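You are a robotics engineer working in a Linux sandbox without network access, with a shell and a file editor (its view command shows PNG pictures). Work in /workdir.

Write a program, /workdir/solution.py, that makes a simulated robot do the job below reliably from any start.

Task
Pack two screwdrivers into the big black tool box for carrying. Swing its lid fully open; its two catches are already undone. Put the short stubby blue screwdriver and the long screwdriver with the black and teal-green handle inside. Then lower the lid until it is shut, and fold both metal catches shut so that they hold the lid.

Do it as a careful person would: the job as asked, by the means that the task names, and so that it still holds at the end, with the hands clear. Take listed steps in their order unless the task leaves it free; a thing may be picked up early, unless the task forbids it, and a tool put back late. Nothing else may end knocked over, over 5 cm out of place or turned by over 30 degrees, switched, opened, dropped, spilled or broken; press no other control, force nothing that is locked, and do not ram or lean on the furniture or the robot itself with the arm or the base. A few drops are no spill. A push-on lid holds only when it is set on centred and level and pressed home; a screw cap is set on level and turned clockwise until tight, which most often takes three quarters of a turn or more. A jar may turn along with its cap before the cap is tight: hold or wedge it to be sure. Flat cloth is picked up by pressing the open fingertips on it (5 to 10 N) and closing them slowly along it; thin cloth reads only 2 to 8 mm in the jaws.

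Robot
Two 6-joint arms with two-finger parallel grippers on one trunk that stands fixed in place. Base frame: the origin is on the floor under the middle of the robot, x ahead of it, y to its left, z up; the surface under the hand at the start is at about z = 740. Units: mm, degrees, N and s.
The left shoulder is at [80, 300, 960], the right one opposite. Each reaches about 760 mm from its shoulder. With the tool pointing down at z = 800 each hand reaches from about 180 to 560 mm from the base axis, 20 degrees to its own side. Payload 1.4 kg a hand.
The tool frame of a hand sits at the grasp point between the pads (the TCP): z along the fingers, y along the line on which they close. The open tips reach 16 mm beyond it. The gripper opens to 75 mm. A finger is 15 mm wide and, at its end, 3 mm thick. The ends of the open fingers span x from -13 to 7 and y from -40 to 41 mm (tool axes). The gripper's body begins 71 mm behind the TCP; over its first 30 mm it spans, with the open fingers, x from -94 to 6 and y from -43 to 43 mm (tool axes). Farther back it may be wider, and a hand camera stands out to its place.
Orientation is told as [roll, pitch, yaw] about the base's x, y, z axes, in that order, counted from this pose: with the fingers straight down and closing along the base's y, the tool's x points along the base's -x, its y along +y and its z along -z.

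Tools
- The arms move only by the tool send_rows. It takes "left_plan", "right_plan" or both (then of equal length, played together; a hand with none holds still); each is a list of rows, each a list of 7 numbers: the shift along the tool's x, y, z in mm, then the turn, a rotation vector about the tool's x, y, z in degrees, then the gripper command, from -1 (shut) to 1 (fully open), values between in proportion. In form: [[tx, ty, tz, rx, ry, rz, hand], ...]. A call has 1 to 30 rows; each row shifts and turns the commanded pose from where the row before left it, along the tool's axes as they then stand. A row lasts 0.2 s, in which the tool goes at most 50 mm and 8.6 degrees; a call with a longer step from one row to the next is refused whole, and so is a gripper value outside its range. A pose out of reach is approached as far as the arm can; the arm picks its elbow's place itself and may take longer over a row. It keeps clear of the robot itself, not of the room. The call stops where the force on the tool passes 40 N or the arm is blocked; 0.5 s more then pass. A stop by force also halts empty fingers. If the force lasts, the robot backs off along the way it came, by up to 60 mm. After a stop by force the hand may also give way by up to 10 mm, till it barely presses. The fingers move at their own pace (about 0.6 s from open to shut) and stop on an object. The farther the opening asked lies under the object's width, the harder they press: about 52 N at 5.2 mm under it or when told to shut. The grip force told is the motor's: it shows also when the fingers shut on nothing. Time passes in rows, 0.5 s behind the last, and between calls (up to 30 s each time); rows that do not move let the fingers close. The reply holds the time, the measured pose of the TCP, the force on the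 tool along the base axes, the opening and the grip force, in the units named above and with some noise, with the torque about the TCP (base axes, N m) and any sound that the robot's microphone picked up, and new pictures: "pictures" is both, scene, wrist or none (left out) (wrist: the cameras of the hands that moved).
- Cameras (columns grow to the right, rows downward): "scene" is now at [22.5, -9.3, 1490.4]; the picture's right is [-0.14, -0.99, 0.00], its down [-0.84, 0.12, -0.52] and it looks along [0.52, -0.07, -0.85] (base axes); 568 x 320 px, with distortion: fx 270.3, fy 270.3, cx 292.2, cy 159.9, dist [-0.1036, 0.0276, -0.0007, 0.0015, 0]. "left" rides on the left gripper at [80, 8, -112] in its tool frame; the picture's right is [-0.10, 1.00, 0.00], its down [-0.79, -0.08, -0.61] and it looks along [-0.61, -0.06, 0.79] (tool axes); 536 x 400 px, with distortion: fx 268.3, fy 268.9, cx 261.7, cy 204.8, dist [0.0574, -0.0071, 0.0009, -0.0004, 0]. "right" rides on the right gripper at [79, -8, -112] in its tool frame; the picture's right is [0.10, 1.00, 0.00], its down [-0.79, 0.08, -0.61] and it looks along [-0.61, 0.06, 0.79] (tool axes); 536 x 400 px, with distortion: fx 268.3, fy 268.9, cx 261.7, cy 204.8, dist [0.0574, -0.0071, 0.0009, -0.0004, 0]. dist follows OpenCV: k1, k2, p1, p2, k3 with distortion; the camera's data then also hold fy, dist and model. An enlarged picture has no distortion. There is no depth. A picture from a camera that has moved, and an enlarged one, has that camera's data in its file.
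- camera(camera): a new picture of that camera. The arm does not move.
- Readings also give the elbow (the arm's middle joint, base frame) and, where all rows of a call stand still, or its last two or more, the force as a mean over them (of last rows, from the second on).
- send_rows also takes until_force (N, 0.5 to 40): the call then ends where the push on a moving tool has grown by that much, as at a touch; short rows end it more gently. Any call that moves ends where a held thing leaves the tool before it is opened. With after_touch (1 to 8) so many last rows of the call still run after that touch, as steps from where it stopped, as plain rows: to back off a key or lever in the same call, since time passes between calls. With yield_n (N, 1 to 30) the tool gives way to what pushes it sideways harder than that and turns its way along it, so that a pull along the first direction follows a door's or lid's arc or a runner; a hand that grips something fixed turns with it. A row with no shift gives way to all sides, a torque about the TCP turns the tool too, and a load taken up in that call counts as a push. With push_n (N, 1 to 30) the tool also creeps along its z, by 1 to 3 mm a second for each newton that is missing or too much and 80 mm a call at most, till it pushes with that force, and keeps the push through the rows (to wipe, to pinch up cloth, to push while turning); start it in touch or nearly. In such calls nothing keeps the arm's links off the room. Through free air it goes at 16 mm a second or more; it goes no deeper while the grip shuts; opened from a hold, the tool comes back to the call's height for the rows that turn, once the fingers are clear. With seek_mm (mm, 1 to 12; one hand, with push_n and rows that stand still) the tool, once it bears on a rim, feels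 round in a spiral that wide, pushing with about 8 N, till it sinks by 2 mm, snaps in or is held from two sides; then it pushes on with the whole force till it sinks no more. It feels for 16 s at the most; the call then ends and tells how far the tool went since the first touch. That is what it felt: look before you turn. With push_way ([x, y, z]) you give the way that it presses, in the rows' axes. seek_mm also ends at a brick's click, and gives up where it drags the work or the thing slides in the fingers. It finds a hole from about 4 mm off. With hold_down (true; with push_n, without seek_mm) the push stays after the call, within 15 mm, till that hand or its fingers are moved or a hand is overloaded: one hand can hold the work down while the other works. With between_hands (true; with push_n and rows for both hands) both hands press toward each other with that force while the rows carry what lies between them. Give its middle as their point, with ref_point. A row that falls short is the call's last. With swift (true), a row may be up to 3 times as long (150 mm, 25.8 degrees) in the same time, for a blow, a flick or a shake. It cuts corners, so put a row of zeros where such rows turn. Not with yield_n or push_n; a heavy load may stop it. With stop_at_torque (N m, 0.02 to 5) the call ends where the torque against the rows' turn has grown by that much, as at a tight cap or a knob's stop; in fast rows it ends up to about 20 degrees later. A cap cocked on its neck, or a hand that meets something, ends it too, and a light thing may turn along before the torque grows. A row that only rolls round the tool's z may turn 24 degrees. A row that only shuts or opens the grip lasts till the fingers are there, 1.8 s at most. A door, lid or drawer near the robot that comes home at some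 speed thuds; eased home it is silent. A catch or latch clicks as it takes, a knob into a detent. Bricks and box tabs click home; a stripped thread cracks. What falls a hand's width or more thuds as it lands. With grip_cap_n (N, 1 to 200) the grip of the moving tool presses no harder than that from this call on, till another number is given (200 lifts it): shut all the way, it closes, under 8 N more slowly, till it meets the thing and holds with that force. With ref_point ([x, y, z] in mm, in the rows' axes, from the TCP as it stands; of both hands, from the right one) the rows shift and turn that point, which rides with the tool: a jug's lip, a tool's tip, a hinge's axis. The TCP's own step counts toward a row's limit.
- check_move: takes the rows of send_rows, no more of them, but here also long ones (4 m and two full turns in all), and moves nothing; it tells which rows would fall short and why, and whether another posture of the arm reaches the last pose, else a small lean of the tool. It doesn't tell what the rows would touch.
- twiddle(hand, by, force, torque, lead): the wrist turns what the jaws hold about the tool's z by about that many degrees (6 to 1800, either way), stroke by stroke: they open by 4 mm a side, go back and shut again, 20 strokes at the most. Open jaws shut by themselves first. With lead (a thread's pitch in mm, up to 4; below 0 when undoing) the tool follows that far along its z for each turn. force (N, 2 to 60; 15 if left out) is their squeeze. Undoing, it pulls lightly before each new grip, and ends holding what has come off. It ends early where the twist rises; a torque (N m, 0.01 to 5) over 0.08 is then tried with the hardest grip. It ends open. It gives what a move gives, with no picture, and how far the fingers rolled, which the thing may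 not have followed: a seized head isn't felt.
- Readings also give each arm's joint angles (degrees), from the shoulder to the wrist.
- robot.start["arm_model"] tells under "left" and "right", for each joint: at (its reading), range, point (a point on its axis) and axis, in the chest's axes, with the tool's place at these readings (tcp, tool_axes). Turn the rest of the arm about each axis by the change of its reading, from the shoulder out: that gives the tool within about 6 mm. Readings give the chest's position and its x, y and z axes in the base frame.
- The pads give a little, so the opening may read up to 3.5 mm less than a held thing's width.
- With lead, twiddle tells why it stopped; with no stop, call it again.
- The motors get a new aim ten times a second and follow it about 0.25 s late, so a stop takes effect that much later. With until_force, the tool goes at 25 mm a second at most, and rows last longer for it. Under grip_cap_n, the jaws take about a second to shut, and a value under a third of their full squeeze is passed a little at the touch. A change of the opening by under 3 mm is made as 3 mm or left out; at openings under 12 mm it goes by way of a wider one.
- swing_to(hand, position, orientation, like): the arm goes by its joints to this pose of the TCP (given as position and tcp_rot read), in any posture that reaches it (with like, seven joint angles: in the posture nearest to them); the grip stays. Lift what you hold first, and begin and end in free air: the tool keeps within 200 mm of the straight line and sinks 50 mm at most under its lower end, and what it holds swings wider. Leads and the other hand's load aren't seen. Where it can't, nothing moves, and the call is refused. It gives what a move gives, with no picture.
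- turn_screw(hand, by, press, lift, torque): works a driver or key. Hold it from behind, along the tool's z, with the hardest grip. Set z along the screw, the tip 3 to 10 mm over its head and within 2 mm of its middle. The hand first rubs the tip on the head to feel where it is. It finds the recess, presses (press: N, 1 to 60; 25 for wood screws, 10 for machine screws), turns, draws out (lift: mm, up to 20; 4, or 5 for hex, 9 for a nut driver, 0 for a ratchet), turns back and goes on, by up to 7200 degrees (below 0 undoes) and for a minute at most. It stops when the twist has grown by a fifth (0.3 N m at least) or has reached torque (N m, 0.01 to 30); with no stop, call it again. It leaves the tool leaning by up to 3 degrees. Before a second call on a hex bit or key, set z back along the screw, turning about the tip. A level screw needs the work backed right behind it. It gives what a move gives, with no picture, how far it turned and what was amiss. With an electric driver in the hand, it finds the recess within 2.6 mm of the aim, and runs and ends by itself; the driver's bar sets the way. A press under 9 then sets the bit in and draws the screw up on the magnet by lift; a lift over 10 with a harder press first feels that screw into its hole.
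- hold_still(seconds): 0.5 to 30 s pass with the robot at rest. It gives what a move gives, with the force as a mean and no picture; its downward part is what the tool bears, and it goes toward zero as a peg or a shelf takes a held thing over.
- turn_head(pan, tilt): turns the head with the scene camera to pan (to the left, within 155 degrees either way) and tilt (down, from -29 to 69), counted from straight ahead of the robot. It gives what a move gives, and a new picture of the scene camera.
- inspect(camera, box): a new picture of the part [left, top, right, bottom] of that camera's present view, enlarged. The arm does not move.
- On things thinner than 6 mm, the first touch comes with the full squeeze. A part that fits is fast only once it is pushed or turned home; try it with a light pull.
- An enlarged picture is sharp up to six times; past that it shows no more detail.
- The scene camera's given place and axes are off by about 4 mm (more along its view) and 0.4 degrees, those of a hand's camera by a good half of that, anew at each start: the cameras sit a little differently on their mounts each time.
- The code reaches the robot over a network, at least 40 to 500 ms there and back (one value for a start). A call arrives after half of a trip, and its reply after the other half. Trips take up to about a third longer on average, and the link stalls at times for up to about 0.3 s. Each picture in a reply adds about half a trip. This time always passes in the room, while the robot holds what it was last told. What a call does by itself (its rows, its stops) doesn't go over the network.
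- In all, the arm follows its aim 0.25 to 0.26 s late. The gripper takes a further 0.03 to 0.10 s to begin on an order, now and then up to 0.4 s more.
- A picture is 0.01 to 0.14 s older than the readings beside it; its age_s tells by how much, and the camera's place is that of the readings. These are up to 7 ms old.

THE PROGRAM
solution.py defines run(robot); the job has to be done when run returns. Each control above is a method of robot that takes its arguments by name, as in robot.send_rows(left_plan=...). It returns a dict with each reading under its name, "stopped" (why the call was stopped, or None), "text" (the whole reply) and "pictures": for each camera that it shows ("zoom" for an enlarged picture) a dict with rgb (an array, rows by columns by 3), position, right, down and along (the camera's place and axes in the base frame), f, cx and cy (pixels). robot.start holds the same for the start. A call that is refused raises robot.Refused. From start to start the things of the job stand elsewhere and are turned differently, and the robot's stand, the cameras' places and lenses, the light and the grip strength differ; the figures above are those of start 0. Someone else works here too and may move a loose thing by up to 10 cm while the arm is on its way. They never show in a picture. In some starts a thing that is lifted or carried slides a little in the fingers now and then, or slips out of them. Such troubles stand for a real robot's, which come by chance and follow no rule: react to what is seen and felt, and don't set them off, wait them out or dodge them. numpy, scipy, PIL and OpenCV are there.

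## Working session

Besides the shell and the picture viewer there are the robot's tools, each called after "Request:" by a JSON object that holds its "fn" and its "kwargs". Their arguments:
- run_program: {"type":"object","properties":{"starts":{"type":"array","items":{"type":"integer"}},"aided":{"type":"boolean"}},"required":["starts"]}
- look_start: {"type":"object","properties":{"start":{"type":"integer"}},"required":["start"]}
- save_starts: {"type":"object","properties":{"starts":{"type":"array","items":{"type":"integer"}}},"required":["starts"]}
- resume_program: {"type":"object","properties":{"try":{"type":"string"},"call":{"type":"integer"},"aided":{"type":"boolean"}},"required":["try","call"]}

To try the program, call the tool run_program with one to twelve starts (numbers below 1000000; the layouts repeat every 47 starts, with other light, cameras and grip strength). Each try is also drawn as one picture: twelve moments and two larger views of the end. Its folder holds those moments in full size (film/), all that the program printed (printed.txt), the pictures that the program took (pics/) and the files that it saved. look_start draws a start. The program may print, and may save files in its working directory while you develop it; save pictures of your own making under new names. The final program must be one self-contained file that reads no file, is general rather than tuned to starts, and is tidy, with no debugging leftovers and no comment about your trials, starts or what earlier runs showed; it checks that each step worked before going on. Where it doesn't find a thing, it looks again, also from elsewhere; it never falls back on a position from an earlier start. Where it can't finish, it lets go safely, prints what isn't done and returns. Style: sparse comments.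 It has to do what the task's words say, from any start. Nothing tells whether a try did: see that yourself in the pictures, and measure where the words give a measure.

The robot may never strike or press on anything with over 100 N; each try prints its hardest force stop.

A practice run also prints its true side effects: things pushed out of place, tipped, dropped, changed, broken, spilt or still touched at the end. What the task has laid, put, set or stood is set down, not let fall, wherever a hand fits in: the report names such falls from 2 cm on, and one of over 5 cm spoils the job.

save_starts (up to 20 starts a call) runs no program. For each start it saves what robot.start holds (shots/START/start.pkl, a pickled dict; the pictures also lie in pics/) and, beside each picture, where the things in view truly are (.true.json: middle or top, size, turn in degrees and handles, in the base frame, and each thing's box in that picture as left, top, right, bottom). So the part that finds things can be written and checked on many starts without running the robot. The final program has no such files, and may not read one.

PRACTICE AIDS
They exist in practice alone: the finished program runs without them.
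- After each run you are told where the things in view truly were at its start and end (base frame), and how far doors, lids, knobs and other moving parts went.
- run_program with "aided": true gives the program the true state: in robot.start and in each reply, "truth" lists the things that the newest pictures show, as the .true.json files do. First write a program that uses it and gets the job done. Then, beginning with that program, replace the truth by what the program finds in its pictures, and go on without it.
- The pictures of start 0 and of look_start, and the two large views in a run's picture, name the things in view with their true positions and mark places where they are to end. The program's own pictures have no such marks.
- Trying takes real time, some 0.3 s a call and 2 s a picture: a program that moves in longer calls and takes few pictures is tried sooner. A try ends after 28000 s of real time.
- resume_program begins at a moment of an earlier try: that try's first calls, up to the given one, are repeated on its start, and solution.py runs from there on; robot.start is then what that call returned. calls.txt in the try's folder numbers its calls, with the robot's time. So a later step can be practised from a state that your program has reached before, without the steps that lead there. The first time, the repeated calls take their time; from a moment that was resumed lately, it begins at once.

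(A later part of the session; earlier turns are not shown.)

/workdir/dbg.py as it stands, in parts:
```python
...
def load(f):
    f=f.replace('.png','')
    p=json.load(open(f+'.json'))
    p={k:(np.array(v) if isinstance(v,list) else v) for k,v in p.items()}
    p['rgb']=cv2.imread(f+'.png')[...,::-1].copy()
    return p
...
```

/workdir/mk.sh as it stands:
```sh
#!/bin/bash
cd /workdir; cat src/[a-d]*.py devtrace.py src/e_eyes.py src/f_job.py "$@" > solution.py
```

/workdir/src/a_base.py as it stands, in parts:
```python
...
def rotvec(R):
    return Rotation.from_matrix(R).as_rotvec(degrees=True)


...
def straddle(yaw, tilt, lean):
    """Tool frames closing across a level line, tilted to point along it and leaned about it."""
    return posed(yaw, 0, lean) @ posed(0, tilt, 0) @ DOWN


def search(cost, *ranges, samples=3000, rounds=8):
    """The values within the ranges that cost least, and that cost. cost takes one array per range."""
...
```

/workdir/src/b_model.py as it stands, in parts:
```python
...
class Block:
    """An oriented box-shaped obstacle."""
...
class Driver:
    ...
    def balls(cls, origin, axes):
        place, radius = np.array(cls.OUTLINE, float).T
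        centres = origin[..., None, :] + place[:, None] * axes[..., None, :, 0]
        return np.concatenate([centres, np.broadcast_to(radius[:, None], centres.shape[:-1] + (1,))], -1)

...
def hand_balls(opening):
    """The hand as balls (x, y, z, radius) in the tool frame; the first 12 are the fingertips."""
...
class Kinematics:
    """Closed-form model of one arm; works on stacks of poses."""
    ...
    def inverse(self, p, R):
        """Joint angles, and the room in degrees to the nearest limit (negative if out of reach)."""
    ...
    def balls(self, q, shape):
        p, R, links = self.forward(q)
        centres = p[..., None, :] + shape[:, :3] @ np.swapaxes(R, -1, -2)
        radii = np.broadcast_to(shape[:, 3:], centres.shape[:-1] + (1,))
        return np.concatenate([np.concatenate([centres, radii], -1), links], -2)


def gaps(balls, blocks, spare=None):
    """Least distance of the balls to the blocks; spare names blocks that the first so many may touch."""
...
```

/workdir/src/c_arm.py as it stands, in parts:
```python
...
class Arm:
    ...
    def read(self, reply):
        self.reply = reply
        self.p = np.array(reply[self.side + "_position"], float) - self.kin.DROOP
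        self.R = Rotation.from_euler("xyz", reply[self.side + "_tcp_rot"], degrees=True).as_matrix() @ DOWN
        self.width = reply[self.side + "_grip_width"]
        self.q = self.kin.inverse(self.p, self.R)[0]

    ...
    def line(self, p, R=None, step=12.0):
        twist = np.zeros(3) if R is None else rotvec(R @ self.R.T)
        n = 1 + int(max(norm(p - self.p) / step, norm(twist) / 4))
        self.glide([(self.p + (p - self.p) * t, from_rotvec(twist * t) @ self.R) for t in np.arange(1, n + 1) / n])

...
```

```bash
cd /workdir && cat src/e_eyes.py; cat x.py; cat ed.py lg.sh
```

```text
# ---------------------------------------------------------------- seeing

WOOD = np.array([0.15, -0.3])


class View:
    """A picture with its camera. The balls (x, y, z, radius) mark what the robot hides in it."""

    def __init__(self, picture, in_front=()):
        self.rgb = balanced(picture["rgb"].astype(np.float32))
        self.position = np.array(picture["position"], float)
        self.axes = np.array([picture[name] for name in ("right", "down", "along")], float).T
        self.focal = np.array([picture["f"], picture.get("fy", picture["f"])])
        self.centre = np.array([picture["cx"], picture["cy"]])
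        self.dist = np.zeros(5) if picture.get("dist") is None else np.array(picture["dist"], float)
        self.open = np.ones(self.rgb.shape[:2], np.float32)
        for ball in in_front:
            depth = (ball[:3] - self.position) @ self.axes[:, 2]
            if depth > ball[3]:
                radius = int(self.focal[0] * ball[3] * norm(ball[:3] - self.position) / depth ** 2)
                cv2.circle(self.open, tuple(map(int, self.project(ball[:3]))), radius, 0, -1)

    def project(self, points):
        d = (points - self.position) @ self.axes
        xy = d[..., :2] / np.maximum(d[..., 2:], 1)
        if self.dist.any():
            (k1, k2, p1, p2, _), r2 = self.dist, np.minimum((xy ** 2).sum(-1, keepdims=True), 6)
            xy = xy * (1 + k1 * r2 + k2 * r2 ** 2 + 2 * xy @ [[p2], [p1]]) + r2 * [p2, p1]
        return self.centre + self.focal * xy

    def on_plane(self, pixel, height):
        xy = cv2.undistortPoints(np.reshape((pixel - self.centre) / self.focal, (1, 1, 2)), np.eye(3), self.dist)
        ray = self.axes @ np.r_[xy.ravel(), 1]
        return self.position + ray * (height - self.position[2]) / min(ray[2], -0.05)

    def sample(self, layer, points):
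        """The layer's values where the points appear; 0 outside the picture."""
        pixels = self.project(points).astype(np.float32).reshape(-1, points.shape[-2], 2)
        return cv2.remap(layer, pixels, None, cv2.INTER_LINEAR).reshape(points.shape[:-1] + layer.shape[2:])

    def smooth(self, width, near):
        """The colours, blurred over so many millimetres at the distance of a point."""
        return cv2.GaussianBlur(self.rgb, (0, 0), max(0.6, width * self.focal[0] / norm(near - self.position)))


def glow(rgb):
    """Brightness on a logarithmic scale, with the warm colour of wood counting more than grey."""
    return np.log(np.maximum(2 * rgb[..., 0] - rgb[..., 2], rgb[..., 1]) + 12)


def tint(rgb):
    """A colour apart from its brightness: red and blue against green, on a logarithmic scale."""
    logs = np.log(rgb + 10)
    return logs[..., ::2] - logs[..., 1:2]


def wood_colour(rgb):
    """The colour of well-lit wood among these, or None where there is hardly any."""
    red, green, blue = np.moveaxis(rgb, -1, 0)
    warm = rgb[(red > 1.3 * blue + 10) & (green > 0.65 * red) & (red < 250)]
    return np.median(warm[warm[:, 1] >= np.median(warm[:, 1])], 0) if len(warm) > 0.02 * red.size else None


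def balanced(rgb):
    """Takes out a camera's colour cast, judged by the table's wood."""
    wood = wood_colour(rgb[::3, ::3])
    red, blue = (0, 0) if wood is None else np.clip(WOOD - tint(wood), -0.08, 0.08)
    return rgb * np.exp([red, 0, blue], dtype=np.float32)


def hue_match(rgb, hue):
    """How strongly colours lean toward this tint, from 0 to 1."""
    way, tints = unit(hue), tint(rgb)
    aside = np.abs(tints @ [-way[1], way[0]])
    return np.clip((tints @ way - 1.2 * aside) / norm(hue), 0, 1).astype(np.float32)


def edge_strength(inner, outer):
    """Mean step from dark to bright across an outline, and the share of the outline in sight.

    The samples hold the glow first and the view's openness last."""
    seen = np.minimum(inner[..., -1], outer[..., -1]) > 0.99
    return (np.tanh(outer[..., 0] - inner[..., 0]) * seen).mean(-1), seen.mean(-1)


class TableMap:
    """Where a view shows the table's bare top, within a range of x and y."""
    CELL = 3.0

    def __init__(self, view, low, high):
        x, y = np.mgrid[low[0]:high[0]:self.CELL, low[1]:high[1]:self.CELL]
        self.cells, self.eye = np.dstack([x, y, np.full_like(x, TABLE)]), view.position
        rgb = view.sample(view.smooth(1.5, self.cells.mean((0, 1))), self.cells)
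        seen = view.sample(view.open, self.cells) > 0.99
        self.wood = wood_colour(rgb[seen])
        if self.wood is None:
            raise Trouble("the table is not in view")
        self.bare = cv2.morphologyEx(np.uint8(seen & self.like_wood(rgb)), cv2.MORPH_OPEN, np.ones((5, 5))) > 0

    def like_wood(self, rgb):
        red, blue = np.moveaxis(tint(rgb) - tint(self.wood), -1, 0)
        return (np.abs(red) < 0.2) & (blue < 0.12) & (blue > -0.3) & (rgb[..., 1] > 0.5 * self.wood[1])

    def forget(self, balls, margin):
        """Counts as bare what these balls hide."""
        rays = unit(self.cells - self.eye)
        for ball in balls:
            self.bare |= np.linalg.norm(np.cross(rays, ball[:3] - self.eye), axis=-1) < ball[3] + margin

    def is_bare(self, balls, margin):
        taken = self.cells[~self.bare][:, None, :2]
        return bool((np.linalg.norm(taken - balls[:, :2], axis=-1) > balls[:, 3] + margin).all())


def cuboid_edges(low, high, upright, top, bottom):
    """Samples along a cuboid's rounded edges: centre of the rounding, the two faces' normals, its radius."""
    rows, ends = [], np.array([low, high], float)
    for a, b, c in (0, 1, 2), (1, 2, 0), (2, 0, 1):
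        for i, j in np.ndindex(2, 2):
            normals = np.eye(3)[[b, c]] * [[2 * i - 1], [2 * j - 1]]
            radius = upright if a == 2 else top if normals[:, 2].sum() > 0 else bottom
            for place in np.linspace(low[a] + 12, high[a] - 12, 2 + int((high[a] - low[a]) / 13)):
                point = np.zeros(3)
                point[[a, b, c]] = place, ends[i, b], ends[j, c]
                rows.append(np.r_[point - radius * normals.sum(0), normals.ravel(), radius])
    return np.array(rows)


def box_outline(view, box):
    """Points of the box's outline in this view with their outward normals, and which belong to the lid."""
    a, b = box.HALF_LENGTH, box.HALF_WIDTH
    parts = [(cuboid_edges([-a, -b, 0], [a, b, box.RIM], 14, 1, 10), box.origin, box.axes),
             (cuboid_edges([-a, -b, box.RIM], [a, b, box.TOP], 14, 8, 1), *box.hinged(box.HINGE, box.lid))]
    found = []
    for k, (edges, origin, axes) in enumerate(parts):
        points, one, other = origin + edges[:, :3] @ axes.T, edges[:, 3:6] @ axes.T, edges[:, 6:9] @ axes.T
        ray = points - view.position
        first, second = ((face * ray).sum(1, keepdims=True) for face in (one, other))
        normals = unit(np.abs(second) * one + np.abs(first) * other)
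        points = points + edges[:, 9:] * normals
        beside = points + 6 * normals + np.linspace(-450, 450, 91)[:, None, None] * unit(ray)
        covered = np.min([block.distance(beside) for block in box.solids()], (0, 1)) < 0
        found.append(np.c_[points, normals, np.full(len(points), k)][((first * second)[:, 0] < 0) & ~covered])
    found = np.concatenate(found)
    return found[:, :3], found[:, 3:6], found[:, 6] > 0


def fit_box(view, box, shift, yaw, lid, width, samples=400):
    """Moves the box within these bounds until its outline, blurred so wide, parts dark from bright."""
    points, normals, on_lid = box_outline(view, box)
    pairs = box.local(points + np.multiply.outer([-width, width], normals)) - box.HINGE
    layer = np.dstack([glow(view.smooth(width / 2, box.origin)), view.open])

    def cost(x, y, turned, swung):
        local = np.where(on_lid[:, None], pairs @ turn([-1, 0, 0], swung)[:, None], pairs) + box.HINGE
        places = local @ (box.axes.T @ turn(UP, -turned))[:, None] + (box.origin + np.c_[x, y, 0 * x])[:, None, None]
        strength, seen = edge_strength(*np.moveaxis(view.sample(layer, places), 1, 0))
        return -strength / (0.75 * seen + 0.25)

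    swing = max(-lid, -box.lid), min(lid, box.OPEN - box.lid)
    (x, y, turned, swung), least = search(cost, (-shift, shift), (-shift, shift), (-yaw, yaw), swing,
                                          samples=samples, rounds=5)
    return Box(box.x + x, box.y + y, box.yaw + turned, box.side, box.lid + swung), -least


def catches_seen(view, box, table):
    """How clearly the open catches and the lid's lip show on the side where this box has them."""
    rim = [((side * 20, 104, height), (side, 0, 0)) for side in (-1, 1) for height in range(115, 146, 5)]
    rim += [((place, 104, 148), (0, 0, 1)) for place in range(-15, 16, 5)]
    lip = [((place, 121, 130), (0, 1, 0)) for place in range(-35, 36, 5)]
    origin, axes = box.hinged(box.CATCH_PIVOT, -box.CATCH_OPEN)
    parts = [(rim, origin + place * box.along, axes) for place in box.CATCHES] + [(lip, box.origin, box.axes)]
    rgb, score = view.smooth(1.2, box.origin), 0.0
    for edge, origin, axes in parts:
        points, normals = np.moveaxis(np.array(edge, float), 1, 0)
        pairs = origin + (points + np.multiply.outer([-5, 5], normals)) @ axes.T
        sight = pairs[0] + np.linspace(0, 0.25, 40)[:, None, None] * (view.position - pairs[0])
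        seen = np.min([block.distance(sight) for block in box.solids()], (0, 1)) > 0
        inner, outer = view.sample(rgb, pairs)
        step = np.tanh(np.linalg.norm(np.log((outer + 12) / (inner + 12)), axis=1) / 0.4)
        score += (step - 0.4 - table.like_wood(inner))[seen].sum() / len(points)
    return score


def handle_outline(kind, origin, way, eye):
    """Points of a handle's outline as seen from the eye, with their outward normals. Works on stacks."""
    place, radius = np.array(kind.PROFILE, float).T
    sides, ends = np.linspace(place[0], place[-1], 7 + int(np.ptp(place) / 14)), np.arange(30, 151, 20)
    along = np.r_[sides, sides, [place[0]] * len(ends), [place[-1]] * len(ends)]
    around = np.radians(np.r_[0 * sides, 0 * sides + 180, -ends, ends])[:, None]
    centres = origin[:, None] + along[:, None] * way[:, None]
    ray = unit(centres - eye)
    across = unit(np.cross(way[:, None], ray))
    normals = np.cos(around) * across + np.sin(around) * np.cross(ray, across)
    radial = unit(normals - (normals @ way[:, :, None]) * way[:, None])
    return centres + (np.interp(along, place, radius)[:, None] - 5) * radial + 5 * normals, normals


def fit_driver(view, driver, shift, rise, yaw, width):
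    """Moves a screwdriver within these bounds onto its image. Also rates its outline, colour and shaft."""
    kind, rgb = type(driver), view.smooth(width / 2, driver.origin)
    layer = np.dstack([glow(rgb), hue_match(rgb, kind.HUE), view.open])
    logs = np.log(view.smooth(width / 3, driver.origin) + 12)

    def rate(x, y, z, turned):
        origin, way = driver.origin + np.c_[x, y, z], heading(driver.yaw + turned)
        points, normals = handle_outline(kind, origin, way, view.position)
        inner, outer, beyond = (view.sample(layer, points + step * normals) for step in (-width, width, 9))
        strength, seen = edge_strength(inner, outer)
        across = unit(np.cross(way, origin - view.position))[:, None]
        band, shaft = (origin[:, None] + np.linspace(*span, 6)[:, None] * way[:, None]
                       for span in (kind.BAND, kind.SHAFT))
        colour = np.mean([view.sample(layer, band + 5 * UP + side * across)[..., 1] for side in (-7, 0, 7)], (0, 2))
        left, middle, right = (view.sample(logs, shaft + side * across) for side in (-7, 0, 7))
        steps = np.linalg.norm([middle - left, middle - right, left - right], axis=-1)
        ridge = np.tanh((steps[:2].min(0) - steps[2] / 2) / 0.3).mean(1)
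        return np.array([strength / (0.7 * seen + 0.3), colour - 2 * beyond[..., 1].mean(1), ridge])

    values, _ = search(lambda *values: -np.dot([1, 0.5, 0.15], rate(*values)), (-shift, shift), (-shift, shift),
                       (-rise, rise), (-yaw, yaw), samples=300, rounds=6)
    return kind(driver.origin + values[:3], turn(UP, driver.yaw + values[3])), rate(*values[:, None])[:, 0]


def coloured_spots(view, kind, near):
    """Places on the table where the view shows a patch of the screwdriver's colour, the strongest first."""
    match = hue_match(view.smooth(3, near), kind.HUE) * view.open
    spots = []
    for level in 0.6, 0.25:
        count, labels, stats, centres = cv2.connectedComponentsWithStats(np.uint8(match > level))
        found = []
        for k in range(1, count):
            spot = view.on_plane(centres[k], TABLE + kind.RADIUS + 6) - 6 * UP
            area = stats[k, cv2.CC_STAT_AREA] * (norm(spot - view.position) / view.focal[0]) ** 2
            if 120 < area < 3500 and 150 < spot[0] < 950 and all(norm(spot - other) > 25 for other in spots):
                found.append((min(area, 900) * match[labels == k].mean(), spot))
        spots += [spot for _, spot in sorted(found, key=lambda entry: -entry[0])[:4]]
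    return spots


def best_driver(view, kind, box, last, rise):
    """The screwdriver in this view, or None. Where it was last seen, a fainter likeness will do."""
    best, most = None, 0.0
    band, near = np.mean(kind.BAND), last.origin if last else box.origin
    groups = [[fit_driver(view, kind(spot - band * heading(yaw), turn(UP, yaw)), 8 + 0.4 * band, rise, 35, 4)
               for yaw in range(0, 360, 60)] for spot in coloured_spots(view, kind, near)]
    if last:
        groups.append([fit_driver(view, kind(last.origin, turn(UP, last.yaw)), 28, rise, 20, 4)])
    for fits in groups:
        for driver, _ in sorted(fits, key=lambda fit: -np.dot([1, 0.5, 0.15], fit[1]))[:2]:
            driver, (outline, colour, shaft) = fit_driver(view, driver, 6, rise / 2, 8, 2)
            stayed = bool(last) and norm(driver.origin - last.origin) < 40
            boxed = box.lid > 90 and box.holds(driver.origin)
            likeness = outline + 0.15 * shaft + 0.2 * stayed + 0.6 * boxed - kind.LIKENESS
            likeness += 0.1 * (driver.axes[:, 0] @ last.axes[:, 0] if last else 0)
            log('   fit', kind.NAME[:4], driver.origin, driver.yaw, *(round(100 * v) for v in (outline, colour, shaft, likeness)))  # DEV
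            if colour > (0.12 if stayed and outline > 0.4 else 0.35) and likeness > most:
                best, most = driver, likeness
    return best


class Eyes:
    HEAD = [(0, 52), (-15, 48), (15, 48), (0, 42)]
    SURE = 0.2

    def __init__(self, robot, arms):
        self.robot, self.arms, self.looks, self.wide = robot, arms, 0, None

    def scene(self, reply, name):
        shot(name, reply, self.arms)  # DEV
        balls = np.concatenate([arm.kin.balls(arm.q, arm.shape()) for arm in self.arms])
        return View(reply["pictures"][name], balls + [0, 0, 0, 12])

    def wrist(self, arm):
        reply = self.robot.camera(camera=arm.side)
        shot(arm.side, reply, self.arms)  # DEV
        return View(reply["pictures"][arm.side])

    def turn_head(self):
        pan, tilt = self.HEAD[self.looks % len(self.HEAD)]
        self.looks += 1
        self.wide = self.scene(self.robot.turn_head(pan=pan, tilt=tilt), "scene")

    def zoom(self, points):
        pixels, size = self.wide.project(np.array(points, float)), np.array(self.wide.rgb.shape[1::-1])
        low, high = np.clip(pixels.min(0), 0, size - 40), np.clip(pixels.max(0), 40, size)
        return self.scene(self.robot.inspect(camera="scene", box=[int(v) for v in (*low, *high)]), "zoom")

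    def zoom_table(self, low, high):
        return self.zoom([[x, y, TABLE] for x in (low[0], high[0]) for y in (low[1], high[1])])

    def zoom_box(self, box, margin, height):
        return self.zoom(box.at([[along * (box.HALF_LENGTH + margin), across * (150 + margin), up]
                                 for along in (-1, 1) for across in (-1, 1) for up in (0, height)]))

    def map_table(self, low, high):
        return TableMap(self.zoom_table(low, high), low, high)

    def right_bound(self, arm):
        """The y up to which the table is free of tall things, as the hand's camera sees it from above."""
        table = TableMap(self.wrist(arm), arm.p[:2] + [20, -300], arm.p[:2] + [140, 120])
        reached = table.cells[0, table.bare.mean(0) > 0.3, 1]
        return min([*(reached + 32), arm.p[1] - 30])

    def find_box(self):
        self.turn_head()
        box = fit_box(self.wide, Box(600, 50, 0, 1), 250, 30, 0, 18, 15000)[0]
        box = fit_box(self.wide, box, 30, 6, 0, 8)[0]
        view = self.zoom_box(box, 15, box.TOP)
        box, score = fit_box(view, fit_box(view, box, 12, 3, 0, 5)[0], 5, 1, 0, 2.5)
        table = TableMap(view, box.origin - 300, box.origin + 300)
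        sides = [Box(box.x, box.y, box.yaw, side) for side in (1, -1)]
        left, right = (max(catches_seen(view, box.shifted(slip * box.along), table) for slip in (-6, -3, 0, 3))
                       for box in sides)
        log('box', box.origin, box.yaw, score * 100, left * 100, right * 100)  # DEV
        if score < self.SURE or abs(left - right) < 0.4 / self.looks:
            raise Trouble("the box and its catches cannot be made out")
        return sides[int(right > left)]

    def follow_box(self, box, lids):
        """Where the box stands now, its lid shut or near one of the other angles given; None if it isn't seen."""
        view = self.zoom_box(box, 50, 330 if any(lids) else box.TOP)
        fits = []
        for lid in lids:
            play = 18 if lid else 0
            for guess in box.with_lid(lid), fit_box(view, box.with_lid(lid), 130, 20, 0, 16, 3000)[0]:
                fits.append(fit_box(view, fit_box(view, guess, 22, 5, play, 7)[0], 7, 1.5, play / 4, 2.5))
        box, score = max(fits, key=lambda fit: fit[1] - 0.0005 * norm(fit[0].origin - box.origin))
        log('   seen box', box.origin[:2], box.yaw, box.lid, round(100 * score), [round(100 * s) for _, s in fits], boxerr(box))  # DEV
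        return box if score > self.SURE else None

    def find_driver(self, kind, box, last):
        for right, left in (box.y - 480, box.y - 60), (box.y - 130, box.y + 400):
            driver = best_driver(self.zoom_table((box.x - 330, right), (box.x + 170, left)), kind, box, last, 0)
            if driver:
                return driver
        return None

    def sight_driver(self, arm, kind, box, last):
        view = self.wrist(arm)
        view.position -= arm.kin.DROOP
        return best_driver(view, kind, box, last, 20)

def run(robot):
    arm = Arm(robot, 'right')
    def show(tag, r):
        print(tag, r.get('right_position'), r.get('right_tcp_rot'), r.get('right_joint angles'), r.get('time_s'), [l for l in r['text'].split('\n') if not l.startswith(('left','right_','chest','head','time','right joints'))])
    show('start', robot.start)
    r = robot.check_move(right_plan=[[0,0,0,0,0,0,0.1]]); print(r)
    r = robot.start
    try:
        r = robot.swing_to(hand='right', position=r['right_position'], orientation=r['right_tcp_rot'], like=r['right_joint angles']); show('swing', r)
    except robot.Refused as e: print('refused', e)
    arm.read(r); arm.aim = arm.p, arm.R; arm.opening = 42
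    arm.line(arm.p + 150 * UP); show('up', arm.reply); print(arm.p - arm.aim[0], rotvec(arm.R @ arm.aim[1].T))
    r = arm.reply
    r = robot.swing_to(hand='right', position=r['right_position'], orientation=r['right_tcp_rot'], like=r['right_joint angles']); show('swing', r)
    print(robot.check_move(right_plan=[[0,0,300,0,0,0,0.1],[0,0,300,0,0,0,0.1],[0,0,-600,0,0,0,0.1],[0,0,-10,0,0,0,0.1]]))
def sub(f,a,b):
    s=open(f).read(); assert s.count(a)==1,(f,a,s.count(a)); open(f,'w').write(s.replace(a,b))
def between(f,a,b,new):
    s=open(f).read(); i=s.index(a); j=s.index(b,i) if b else len(s); open(f,'w').write(s[:i]+new+s[j:])
#!/bin/bash
# compact view of a log
cut -c1-${2:-210} $1/log.txt | sed 's/ 60.0 60.0//; s/\.0,/,/g; s/\.0\]/]/g; s/  */ /g'
```

```bash
cd /workdir && ls runs | tail -30; ./lg.sh runs/031_start107 170 | tail -40
```

```text
023_start10
023_start11
023_start2
023_start3
024_start10
024_start17
024_start27
024_start3
024_start39
024_start45
025_start10
029_start94
029_start95
029_start96
029_start97
030_start100
030_start101
030_start102
030_start96
030_start98
030_start99
031_start103
031_start104
031_start105
031_start106
031_start107
031_start108
031_start109
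031_start110
032_start105
TROUBLE the right arm was stopped on its way
 seen box [575.1 61.6] -0.7 104.5 57 [25, 25, 57, 57] ERR [-6.9 -7.4] -0.4 -0.5
 seen box [575.5 61.8] -0.6 104.6 57 [25, 25, 57, 57] ERR [-6.5 -7.2] -0.4 -0.4
pick long screwdriver 0.0 37 0.0 [-0.9 -0.9 1.1]
 r t216.2 p[ 284 -232 822] lag[-16 -6 -14] F[0 0 2] w54.0 box [582, 69] 180.0 105.0 scre[ 376 -227 756]94/89 
 r t217.4 p[ 284 -232 822] lag[5 1 3] F[-1 1 1] w54.0 box [582, 69] 180.0 105.0 scre[ 376 -227 756]94/89 right hand out of reach, approached as far as
TROUBLE the right arm was stopped on its way
 seen box [575.5 61.9] -0.7 104.6 57 [24, 24, 57, 57] ERR [-6.5 -7.1] -0.4 -0.4
 seen box [575.3 61.9] -0.7 104.6 57 [25, 25, 57, 57] ERR [-6.7 -7.1] -0.4 -0.4
pick long screwdriver 0.0 37 0.0 [-0.9 -0.9 1.1]
 r t236.1 p[ 284 -232 821] lag[-16 -6 -14] F[-1 0 1] w54.0 box [582, 69] 180.0 105.0 scre[ 376 -227 756]94/89 
 r t237.4 p[ 284 -232 821] lag[4 1 2] F[0 0 1] w54.0 box [582, 69] 180.0 105.0 scre[ 376 -227 756]94/89 right hand out of reach, approached as far as th
TROUBLE the right arm was stopped on its way
 seen box [575.5 62. ] -0.7 104.6 57 [25, 25, 57, 57] ERR [-6.5 -7. ] -0.4 -0.4
 seen box [575.2 61.9] -0.7 104.6 57 [25, 25, 57, 57] ERR [-6.8 -7.1] -0.4 -0.4
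pick long screwdriver 0.0 37 0.0 [-0.9 -0.9 1.1]
 r t255.3 p[ 284 -232 821] lag[-16 -6 -15] F[-1 0 1] w54.0 box [582, 69] 180.0 105.0 scre[ 376 -227 756]94/89 
 r t256.4 p[ 284 -232 821] lag[4 1 2] F[-1 0 1] w54.0 box [582, 69] 180.0 105.0 scre[ 376 -227 756]94/89 right hand out of reach, approached as far as
TROUBLE the right arm was stopped on its way
 seen box [575.5 61.9] -0.6 104.7 57 [25, 25, 57, 57] ERR [-6.5 -7.1] -0.4 -0.3
 seen box [575.6 61.8] -0.7 104.6 57 [25, 25, 57, 57] ERR [-6.4 -7.2] -0.4 -0.4
pick long screwdriver 0.0 37 0.0 [-0.9 -0.9 1.1]
 r t275.1 p[ 283 -232 821] lag[-17 -6 -15] F[0 1 1] w54.0 box [582, 69] 180.0 105.0 scre[ 376 -227 756]94/89 
 r t276.2 p[ 283 -232 821] lag[4 1 2] F[-1 0 1] w54.0 box [582, 69] 180.0 105.0 scre[ 376 -227 756]94/89 right hand out of reach, approached as far as
TROUBLE the right arm was stopped on its way
 seen box [575.5 61.7] -0.7 104.5 57 [25, 25, 57, 57] ERR [-6.5 -7.3] -0.4 -0.5
 seen box [575.3 61.7] -0.6 104.6 57 [25, 25, 57, 57] ERR [-6.7 -7.3] -0.4 -0.4
pick long screwdriver 0.0 37 0.0 [-0.9 -0.9 1.1]
 r t294.8 p[ 283 -232 821] lag[-17 -6 -15] F[0 0 1] w54.0 box [582, 69] 180.0 105.0 scre[ 376 -227 756]94/89 
 r t295.9 p[ 283 -232 821] lag[4 1 2] F[0 1 1] w54.0 box [582, 69] 180.0 105.0 scre[ 376 -227 756]94/89 right hand out of reach, approached as far as th
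TROUBLE the right arm was stopped on its way
 seen box [575.4 61.8] -0.6 104.6 57 [25, 25, 57, 57] ERR [-6.6 -7.2] -0.4 -0.4
 seen box [575.5 61.9] -0.6 104.6 57 [25, 25, 57, 57] ERR [-6.5 -7.1] -0.4 -0.4
pick long screwdriver 0.0 37 0.0 [-0.9 -0.9 1.1]
 r t313.7 p[ 283 -232 821] lag[-17 -6 -15] F[-1 0 1] w54.0 box [582, 69] 180.0 105.0 scre[ 376 -227 756]94/89 
 r t314.9 p[ 283 -232 821] lag[3 1 2] F[-1 0 0] w54.0 box [582, 69] 180.0 105.0 scre[ 376 -227 756]94/89 right hand out of reach, approached as far as
TROUBLE the right arm was stopped on its way
 r t320.3 p[ 293 -298 936] lag[-11 -1 -14] F[-2 1 -2] w54.0 box [582, 69] 180.0 105.0 
 r t321.6 p[ 297 -297 944] lag[ -9 -1 -16] F[ 2 0 -1] w54.0 box [582, 69] 180.0 105.0 
 r t323.0 p[ 300 -297 945] lag[-11 -1 -17] F[ 0 1 -1] w54.0 box [582, 69] 180.0 105.0 
```

```bash
cd /workdir && cat > x.py <<'EOF'

def run(robot):
    rng = np.random.default_rng(1)
    arms = Arm(robot, 'right'), Arm(robot, 'left')
    out = []
    n = 0
    while n < 900:
        arm = arms[n % 3 == 2]
        s = -1 if arm.side == 'right' else 1
        p = np.array([rng.uniform(200, 400), s * rng.uniform(0, 420), rng.uniform(750, 1000)])
        R = straddle(rng.uniform(-60, 60), rng.uniform(-10, 60), rng.uniform(-35, 35))
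        q, room = arm.kin.inverse(p, R)
        if room < 2: continue
        n += 1
        row = [*map(float, arm.R.T @ (p - arm.p)), *map(float, rotvec(arm.R.T @ R)), 0.44]
        try:
            t = robot.check_move(**{arm.side + '_plan': [row]})['text']
        except robot.Refused as e:
            t = 'REF ' + str(e)
        out.append((arm.side, p, R, q, t))
    pickle.dump((out, {k: v for k, v in robot.start.items() if k != 'pictures'}), open('probe.pkl', 'wb'))
    print(len(out), [o[-1] for o in out[:8]])
EOF
./mk.sh x.py; grep -h "out of reach" runs/031_start107/log.txt | head -3 | cut -c100-500
```

```text
cre[ 376 -227  756]94/89  right hand out of reach, approached as far as the arm can: row 20 (row 20: the arm would meet the robot's body; short by 9.0 mm and 1.0 degrees)
cre[ 376 -227  756]94/89  right hand out of reach, approached as far as the arm can: row 1 (row 1: the arm would meet the robot's body; short by 28.0 mm and 4.0 degrees)
cre[ 376 -227  756]94/89  right hand out of reach, approached as far as the arm can: row 1 (row 1: the arm would meet the robot's body; short by 28.0 mm and 4.0 degrees)
```

Request:
{"fn": "run_program", "kwargs": {"starts": [107]}}

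```text
start 107: the program ran to its end; ended at 416 s after 900 calls; force stops 0; side effects: none; picture: runs/033_start107/film.png
truly, at the start (base frame, mm): tool box lid middle [583.0, 76.0, 896.0], turned to -0.0 degrees (shut 0.0, open 105.0); stubby screwdriver middle [510.0, -140.0, 755.0], turned 90.0 degrees; tool box middle [583.0, 71.0, 801.0], turned 180.0 degrees; screwdriver middle [376.0, -227.0, 756.0], turned 94.0 degrees; tool box left catch middle [694.0, 197.0, 835.0], turned to 60.0 degrees (shut 0.0, open 60.0); tool box right catch middle [474.0, 199.0, 835.0], turned to 60.0 degrees (shut 0.0, open 60.0); washer bag middle [348.0, -310.0, 748.0]; fan connector middle [402.0, -335.0, 743.0], turned 173.0 degrees; fan lead middle [433.0, -272.0, 742.0]; washer middle [351.0, -287.0, 741.0], turned 90.0 degrees; washer middle [340.0, -275.0, 741.0], turned 90.0 degrees; case fan rotor middle [492.0, -307.0, 753.0], turned to -0.0 degrees (shut 0.0, open 360.0); case fan middle [492.0, -307.0, 752.0], turned 118.0 degrees; drive dock middle [506.0, 350.0, 773.0], turned 90.0 degrees; dusting brush middle [305.0, 320.0, 748.0], turned -178.0 degrees; sponge middle [270.0, 420.0, 756.0]
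truly, at the end (base frame, mm): tool box lid middle [583.0, 76.0, 896.0], turned to -0.0 degrees (shut 0.0, open 105.0); stubby screwdriver middle [510.0, -140.0, 755.0], turned 90.0 degrees; tool box middle [583.0, 71.0, 801.0], turned 180.0 degrees; screwdriver middle [376.0, -227.0, 756.0], turned 94.0 degrees; tool box left catch middle [694.0, 197.0, 835.0], turned to 60.0 degrees (shut 0.0, open 60.0); tool box right catch middle [474.0, 199.0, 835.0], turned to 60.0 degrees (shut 0.0, open 60.0); washer bag middle [348.0, -310.0, 748.0]; fan connector middle [402.0, -335.0, 743.0], turned 173.0 degrees; fan lead middle [433.0, -272.0, 742.0]; washer middle [351.0, -287.0, 741.0], turned 90.0 degrees; washer middle [340.0, -275.0, 741.0], turned 90.0 degrees; case fan rotor middle [492.0, -307.0, 753.0], turned to -0.0 degrees (shut 0.0, open 360.0); case fan middle [492.0, -307.0, 752.0], turned 118.0 degrees; drive dock middle [506.0, 350.0, 773.0], turned 90.0 degrees; dusting brush middle [305.0, 320.0, 748.0], turned -178.0 degrees; sponge middle [270.0, 420.0, 756.0]
truly, parts that move: tool box lid turns from 0 (shut) to 105 (open) degrees: -0 at the start, -0 to -0 on the way, -0 at the end; tool box left catch turns from 0 (shut) to 60 (open) degrees: 60 at the start, 60 to 60 on the way, 60 at the end; tool box right catch turns from 0 (shut) to 60 (open) degrees: 60 at the start, 60 to 60 on the way, 60 at the end; case fan rotor turns from 0 (shut) to 360 (open) degrees: -0 at the start, -0 to -0 on the way, -0 at the end
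900 ['every row is in reach', 'every row is in reach', 'every row is in reach', 'every row is in reach', 'every row is in reach', "left hand would fall short: row 1 (row 1: the arm would meet the robot's body; short by 26.0 mm and 9.0 degrees; no clear posture reaches the last pose from here; it does with the tool turned by [-5.0, 12.0, -8.0] degrees about the base axes)", 'every row is in reach', 'every row is in reach']
```

```bash
cd /workdir && cat > pb.py <<'EOF'
import pickle, re, numpy as np
src=open('src/a_base.py').read()+open('src/b_model.py').read()
exec(src)
np.set_printoptions(precision=0, suppress=True, linewidth=200)
out, start = pickle.load(open('runs/033_start107/probe.pkl','rb'))
from collections import Counter
print(Counter(re.sub(r'[-\d.]+','#',o[-1])[:150] for o in out))
kin={s:Kinematics(start,s) for s in ('left','right')}
print(kin['right'].base, kin['right'].offset)
B=[];Y=[];S=[]
for side,p,R,q,t in out:
    b=kin[side].balls(q,hand_balls(54)); B.append(b); Y.append('body' in t); S.append(side)
B=np.array(B);Y=np.array(Y);S=np.array(S)
print(Y.mean())
import matplotlib; matplotlib.use('Agg'); import matplotlib.pyplot as plt
fig,ax=plt.subplots(2,3,figsize=(18,11))
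n=len(hand_balls(54))
for j,(k,name) in enumerate([(n-1,'camera'),(n,'wrist'),(n+4,'joint4')]):
    for i,(a,b) in enumerate([(1,0),(2,0)]):
        ax[i,j].scatter(B[:,k,a],B[:,k,b],c=np.where(Y,'r','g'),s=10); ax[i,j].set_title(name)
plt.tight_layout(); plt.savefig('m.png',dpi=70)
EOF
python pb.py
```

```text
Counter({'every row is in reach': 809, "right hand would fall short: row # (row #: the arm would meet the robot's body; short by # mm and # degrees; no clear posture reaches the last pose fr": 60, "left hand would fall short: row # (row #: the arm would meet the robot's body; short by # mm and # degrees; no clear posture reaches the last pose fro": 29, "right hand would fall short: row # (row #: the arm would meet the robot's body; short by # mm and # degrees; another posture of the arm reaches the la": 2})
[  60. -300.  951.] 20.000249998437518
0.10111111111111111Traceback (most recent call last):
  File "/workdir/pb.py", line 15, in <module>
    import matplotlib; matplotlib.use('Agg'); import matplotlib.pyplot as plt
    ^^^^^^^^^^^^^^^^^
ModuleNotFoundError: No module named 'matplotlib'
```

View /workdir/m.png

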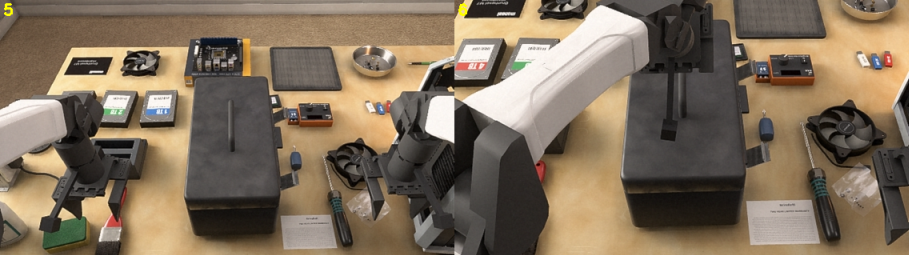

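```bash
cd /workdir && python - <<'EOF'
s=open('pb.py').read()
s=s[:s.index('import matplotlib')]+'''
n=len(hand_balls(54))
rows=[]
for a,lo in [(1,-600),(2,600)]:
    row=[]
    for k,name in [(n-1,'camera'),(n,'wrist'),(n+4,'joint4')]:
        im=np.full((400,500,3),255,np.uint8)
        for g in range(0,500,100): cv2.line(im,(0,399-g),(499,399-g),(220,220,220))
        sc=0.5 if a==1 else 0.8
        for g in range(0,1000,100): cv2.line(im,(int(g*sc),0),(int(g*sc),399),(220,220,220))
        for b,y in zip(B,Y): cv2.circle(im,(int((b[k,a]-lo)*sc),int(399-b[k,0])),2,(0,0,255) if y else (0,160,0),-1)
        cv2.putText(im,name,(5,15),0,0.5,(0,0,0)); row.append(im)
    rows.append(np.hstack(row))
cv2.imwrite('m.png',np.vstack(rows))
'''
open('pb.py','w').write(s)
EOF
python pb.py >/dev/null
```

```text
(no output)
```

View /workdir/m.png

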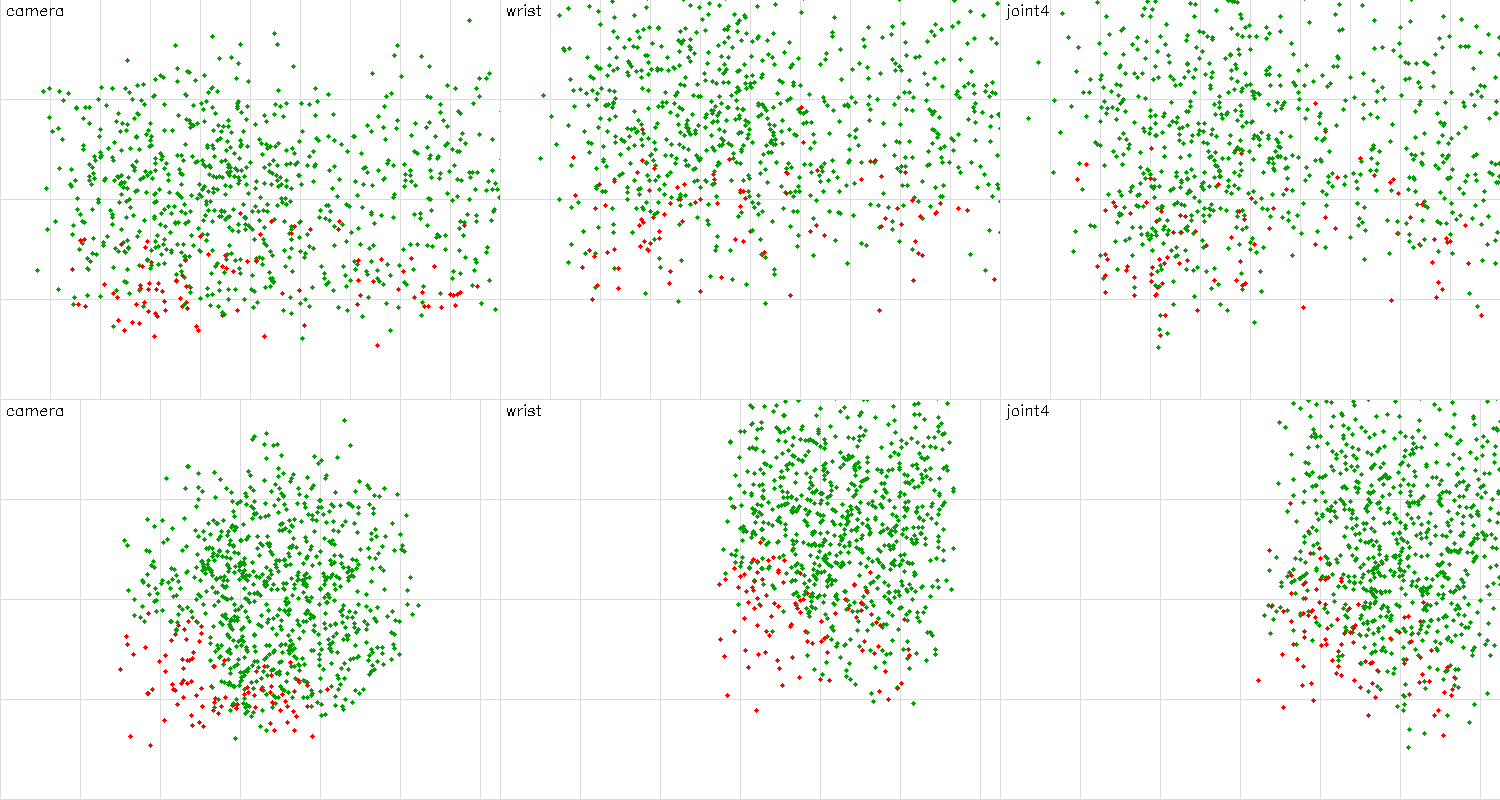

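```bash
cd /workdir && cat > pb2.py <<'EOF'
exec(open('pb.py').read().split("n=len(hand")[0])
n=len(hand_balls(54))
Bm=B[:,:n+6].copy(); Bm[...,1]=np.abs(Bm[...,1])
def gap(v):
    a,za,ya,b,wb,zb=v
    blocks=[Block('a',np.zeros(3),np.eye(3),[-200,-ya,0],[a,ya,za]),Block('b',np.zeros(3),np.eye(3),[-200,300-wb,0],[b,300+wb,zb])]
    return gaps(Bm,blocks)
def cost(*vals):
    r=[]
    for v in zip(*vals):
        g=gap(v); r.append((2*np.tanh(np.maximum(g[Y]+1,0)/10)).sum()+np.tanh(np.maximum(1-g[~Y],0)/10).sum())
    return np.array(r)
v,c=search(cost,(100,220),(760,900),(300,600),(80,160),(20,150),(850,1050),samples=500,rounds=6)
g=gap(v); print(v,c); print(np.sort(g[Y])[-15:], np.sort(g[~Y])[:15])
for i in np.argsort(-g*Y)[:8]: print(out[i][0], out[i][1], B[i,n-1], B[i,n], out[i][3], g[i], out[i][-1][70:130])
EOF
OMP_NUM_THREADS=1 python pb2.py
```

```text
Counter({'every row is in reach': 809, "right hand would fall short: row # (row #: the arm would meet the robot's body; short by # mm and # degrees; no clear posture reaches the last pose fr": 60, "left hand would fall short: row # (row #: the arm would meet the robot's body; short by # mm and # degrees; no clear posture reaches the last pose fro": 29, "right hand would fall short: row # (row #: the arm would meet the robot's body; short by # mm and # degrees; another posture of the arm reaches the la": 2})
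[  60. -300.  951.] 20.000249998437518
0.10111111111111111
[158. 844. 470.  93.  76. 975.] 19.05677359011137
[-4. -4. -3. -1. -1. -1.  0.  1.  1.  3.  3.  7. 15. 16. 20.] [-27. -22. -10.  -6.  -5.  -5.  -5.  -5.  -4.  -4.  -4.  -4.  -4.  -3.  -2.]
right [ 260. -347.  895.] [ 137. -298.  963.   24.] [ 227. -326. 1063.   36.] [ -9. -30. 145.  38.  -8.   9.] 19.57026523670109 t's body; short by 8.0 mm and 2.0 degrees; no clear posture 
left [253. 353. 908.] [133. 269. 930.  24.] [ 195.  280. 1052.   36.] [ -8. -41. 153.  35.  35. -26.] 15.865387258819453 's body; short by 19.0 mm and 6.0 degrees; no clear posture 
right [ 254. -314.  987.] [ 109. -288. 1010.   24.] [ 149. -372. 1111.   36.] [-39. -49. 143.  47.  40.   6.] 14.518656203467856 t's body; short by 9.0 mm and 3.0 degrees; no clear posture 
right [ 257. -261.  879.] [ 124. -236.  940.   24.] [ 215. -230. 1043.   36.] [ 24. -27. 148.  36. -22.  24.] 6.503469622228266 t's body; short by 5.0 mm and 1.0 degrees; no clear posture 
right [ 273. -234.  752.] [ 186. -119.  785.   24.] [ 225. -174.  905.   36.] [ 37.  16. 151.  12. -42.  90.] 3.486262331536466 t's body; short by 9.0 mm and 3.0 degrees; no clear posture 
left [217. 131. 814.] [ 95. 114. 896.  24.] [175. 203. 964.  36.] [-40. -21. 167.   2.   5. -72.] 2.5659054751061916 's body; short by 11.0 mm and 2.0 degrees; no clear posture 
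right [ 217. -197.  759.] [ 138. -229.  881.   24.] [ 208. -113.  909.   36.] [ 52.  21. 141.  24. -21.  -1.] 1.3093812588759306 t's body; short by 13.0 mm and 3.0 degrees; no clear posture
right [ 263. -258.  943.] [ 118. -248.  973.   24.] [ 173. -321. 1076.   36.] [-10. -52. 153.  34.  22.  22.] 1.0356521425005667 t's body; short by 5.0 mm and 1.0 degrees; no clear posture 
```

```bash
cd /workdir && cat runs/0[23]*/log.txt | grep -oE "(stopped|out of reach|left the|blocked|force on).*" | sed -E 's/[0-9]+(\.[0-9]+)?/#/g' | sort | uniq -c | sort -rn | head -20; grep -h -B3 -A3 "left the" runs/031_start106/log.txt | cut -c1-330 | head -30
```

```text
     30 stopped on its way
     21 stopped in row # (right hand): the held thing left the tool; the commanded pose is now the measured one stopped in row # (right hand): the held thing left the tool; the commanded pose is now the measured one
     16 stopped in row # (left hand): the held thing left the tool; the commanded pose is now the measured one heard: click stopped in row # (left hand): the held thing left the tool; the commanded pose is now the measured one
     16 out of reach, approached as far as the arm can: row # (row #: the arm would meet the robot's body; short by # mm and # degrees)
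     15 stopped in row # (right hand): the held thing left the tool; the commanded pose is now the measured one heard: click stopped in row # (right hand): the held thing left the tool; the commanded pose is now the measured one
     10 out of reach, approached as far as the arm can: row # (row #: joint # at its end (# is at the shoulder); short by # mm and # degrees)
      2 stopped in row # (right hand): the arm was blocked (hand on something outside); the commanded pose is now the measured one stopped in row # (right hand): the arm was blocked (hand on something outside); the commanded pose is now the measured one
      2 stopped in row # (left hand): the held thing left the tool; the commanded pose is now the measured one stopped in row # (left hand): the held thing left the tool; the commanded pose is now the measured one
      2 stopped in row # (left hand): the force on the tool passed its limit at # N (the readings are from after the stop); the commanded pose is now the measured one stopped in row # (left hand): the force on the tool passed its limit at # N (the readings are from after the stop); the commanded pose is now the measured one
      1 stopped in row # (right hand): the held thing left the tool; the commanded pose is now the measured one heard: thud stopped in row # (right hand): the held thing left the tool; the commanded pose is now the measured one
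      1 stopped in row # (right hand): the force on the tool passed its limit at # N (the readings are from after the stop); the commanded pose is now the measured one stopped in row # (right hand): the force on the tool passed its limit at # N (the readings are from after the stop); the commanded pose is now the measured one
      1 stopped in row # (left hand): the force on the tool passed its limit at # N (the readings are from after the stop); the commanded pose is now the measured one heard: click stopped in row # (left hand): the force on the tool passed its limit at # N (the readings are from after the stop); the commanded pose is now the measured one
      1 stopped in row # (left hand): the arm was blocked (hand on something outside); the commanded pose is now the measured one stopped in row # (left hand): the arm was blocked (hand on something outside); the commanded pose is now the measured one
      1 out of reach, approached as far as the arm can: row # (row #: the arm can't take that pose from this posture; short by # mm and # degrees)
  r t283.5 p[505 -78 885] lag[ 3 -2 18] F[ 3 -2  5] w74.9 box [627.0, 33.0] 0.0 -0.0 12.7 60.0 
  r t287.4 p[505 -72 894] lag[ 1  6 16] F[5 0 3] w40.6 box [627.0, 33.0] 0.0 -0.0 -0.0 60.0  heard: click
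squeeze 65 134 15.4 1
  r t288.6 p[504 -75 896] lag[ -2  20 -32] F[0 0 1] w39.9 box [627.0, 33.0] 0.0 -0.0 0.0 60.0 stopped in row 2 (right hand): the held thing left the tool; the commanded pose is now the measured one stopped in row 2 (right hand): the held thing left the tool; the commanded pose is now the measured one
TROUBLE the right arm was stopped on its way
   seen box [616.2  33. ] 0.2 0.0 37 [37, 37] ERR [-10.8   0. ] -0.1 0.0
pinch 0 0.0 [ 37.9   0.8  -0.2 -10. ]
--
  r t302.2 p[505 -90 921] lag[ 1 -2  3] F[-6  0 -2] w0.0 box [627.0, 35.0] 0.0 -0.0 0.0 60.0 
  r t304.3 p[506 -90 922] lag[ 2 -2  4] F[-2  0  1] w74.9 box [627.0, 35.0] 0.0 -0.0 0.0 60.0 
  r t306.9 p[505 -75 884] lag[ 3 -2 18] F[ 6 -1  6] w74.9 box [627.0, 35.0] 0.0 -0.0 0.0 60.0 
  r t311.5 p[505 -70 896] lag[ 1  5 18] F[0 0 1] w39.9 box [626.0, 35.0] 0.0 -0.0 -0.0 60.0 stopped in row 14 (right hand): the held thing left the tool; the commanded pose is now the measured one stopped in row 14 (right hand): the held thing left the tool; the commanded pose is now the measured one
squeeze 65 134 15.3 1
  r t312.9 p[502 -90 918] lag[-3  3  1] F[-7  0 -1] w39.9 box [626.0, 35.0] 0.0 -0.0 0.0 60.0 
  r t313.9 p[493 -90 916] lag[ -3  -1 -10] F[6 1 0] w39.9 box [626.0, 35.0] 0.0 -0.0 0.0 60.0 
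  r t316.2 p[492 -90 916] lag[ -3  -1 -10] F[-2  0 -1] w74.9 box [626.0, 35.0] 0.0 -0.0 0.0 60.0 
  r t317.2 p[498 -89 925] lag[0 0 2] F[-7  0 -1] w74.9 box [626.0, 35.0] 0.0 -0.0 0.0 60.0 
  r t319.9 p[496 -76 885] lag[ 3 -2 18] F[ 3 -2  5] w74.9 box [626.0, 35.0] 0.0 -0.0 0.0 60.0 
  r t323.1 p[492 -64 902] lag[-3 12 25] F[2 0 2] w32.5 box [626.0, 37.0] 0.0 -0.0 0.0 60.0 stopped in row 10 (right hand): the held thing left the tool; the commanded pose is now the measured one stopped in row 10 (right hand): the held thing left the tool; the commanded pose is now the measured one
squeeze 85 139 20.6 1
  r t324.6 p[498 -93 911] lag[  0   0 -17] F[ 3  0 -3] w32.5 box [626.0, 37.0] 0.0 -0.0 0.0 60.0 
  r t325.8 p[515 -93 914] lag[ 2 -2 -5] F[-6  0 -2] w32.5 box [626.0, 37.0] 0.0 -0.0 0.0 60.0 
--
  r t328.7 p[514 -93 916] lag[ 2 -3 -8] F[-5  0 -1] w74.9 box [626.0, 37.0] 0.0 -0.0 0.0 60.0 
  r t329.7 p[516 -92 920] lag[  2  -3 -16] F[-3 -1 -2] w74.9 box [626.0, 37.0] 0.0 -0.0 0.0 60.0 
  r t332.4 p[516 -82 885] lag[ 7 -9 17] F[ 1 -3  6] w74.9 box [626.0, 37.0] 0.0 -0.0 0.0 60.0 
  r t336.8 p[516 -68 901] lag[ 1 14 25] F[8 1 2] w30.4 box [626.0, 37.0] 0.0 -0.0 0.0 60.0 stopped in row 14 (right hand): the held thing left the tool; the commanded pose is now the measured one stopped in row 14 (right hand): the held thing left the tool; the commanded pose is now the measured one
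squeeze 110 139 22.0 1
  r t338.5 p[515 -95 918] lag[ 2 -3  1] F[-14  -2  -3] w30.4 box [626.0, 37.0] 0.0 -0.0 0.0 60.0 
  r t339.8 p[504 -94 914] lag[  2  -7 -12] F[8 1 1] w30.4 box [626.0, 37.0] 0.0 -0.0 0.0 60.0 
```

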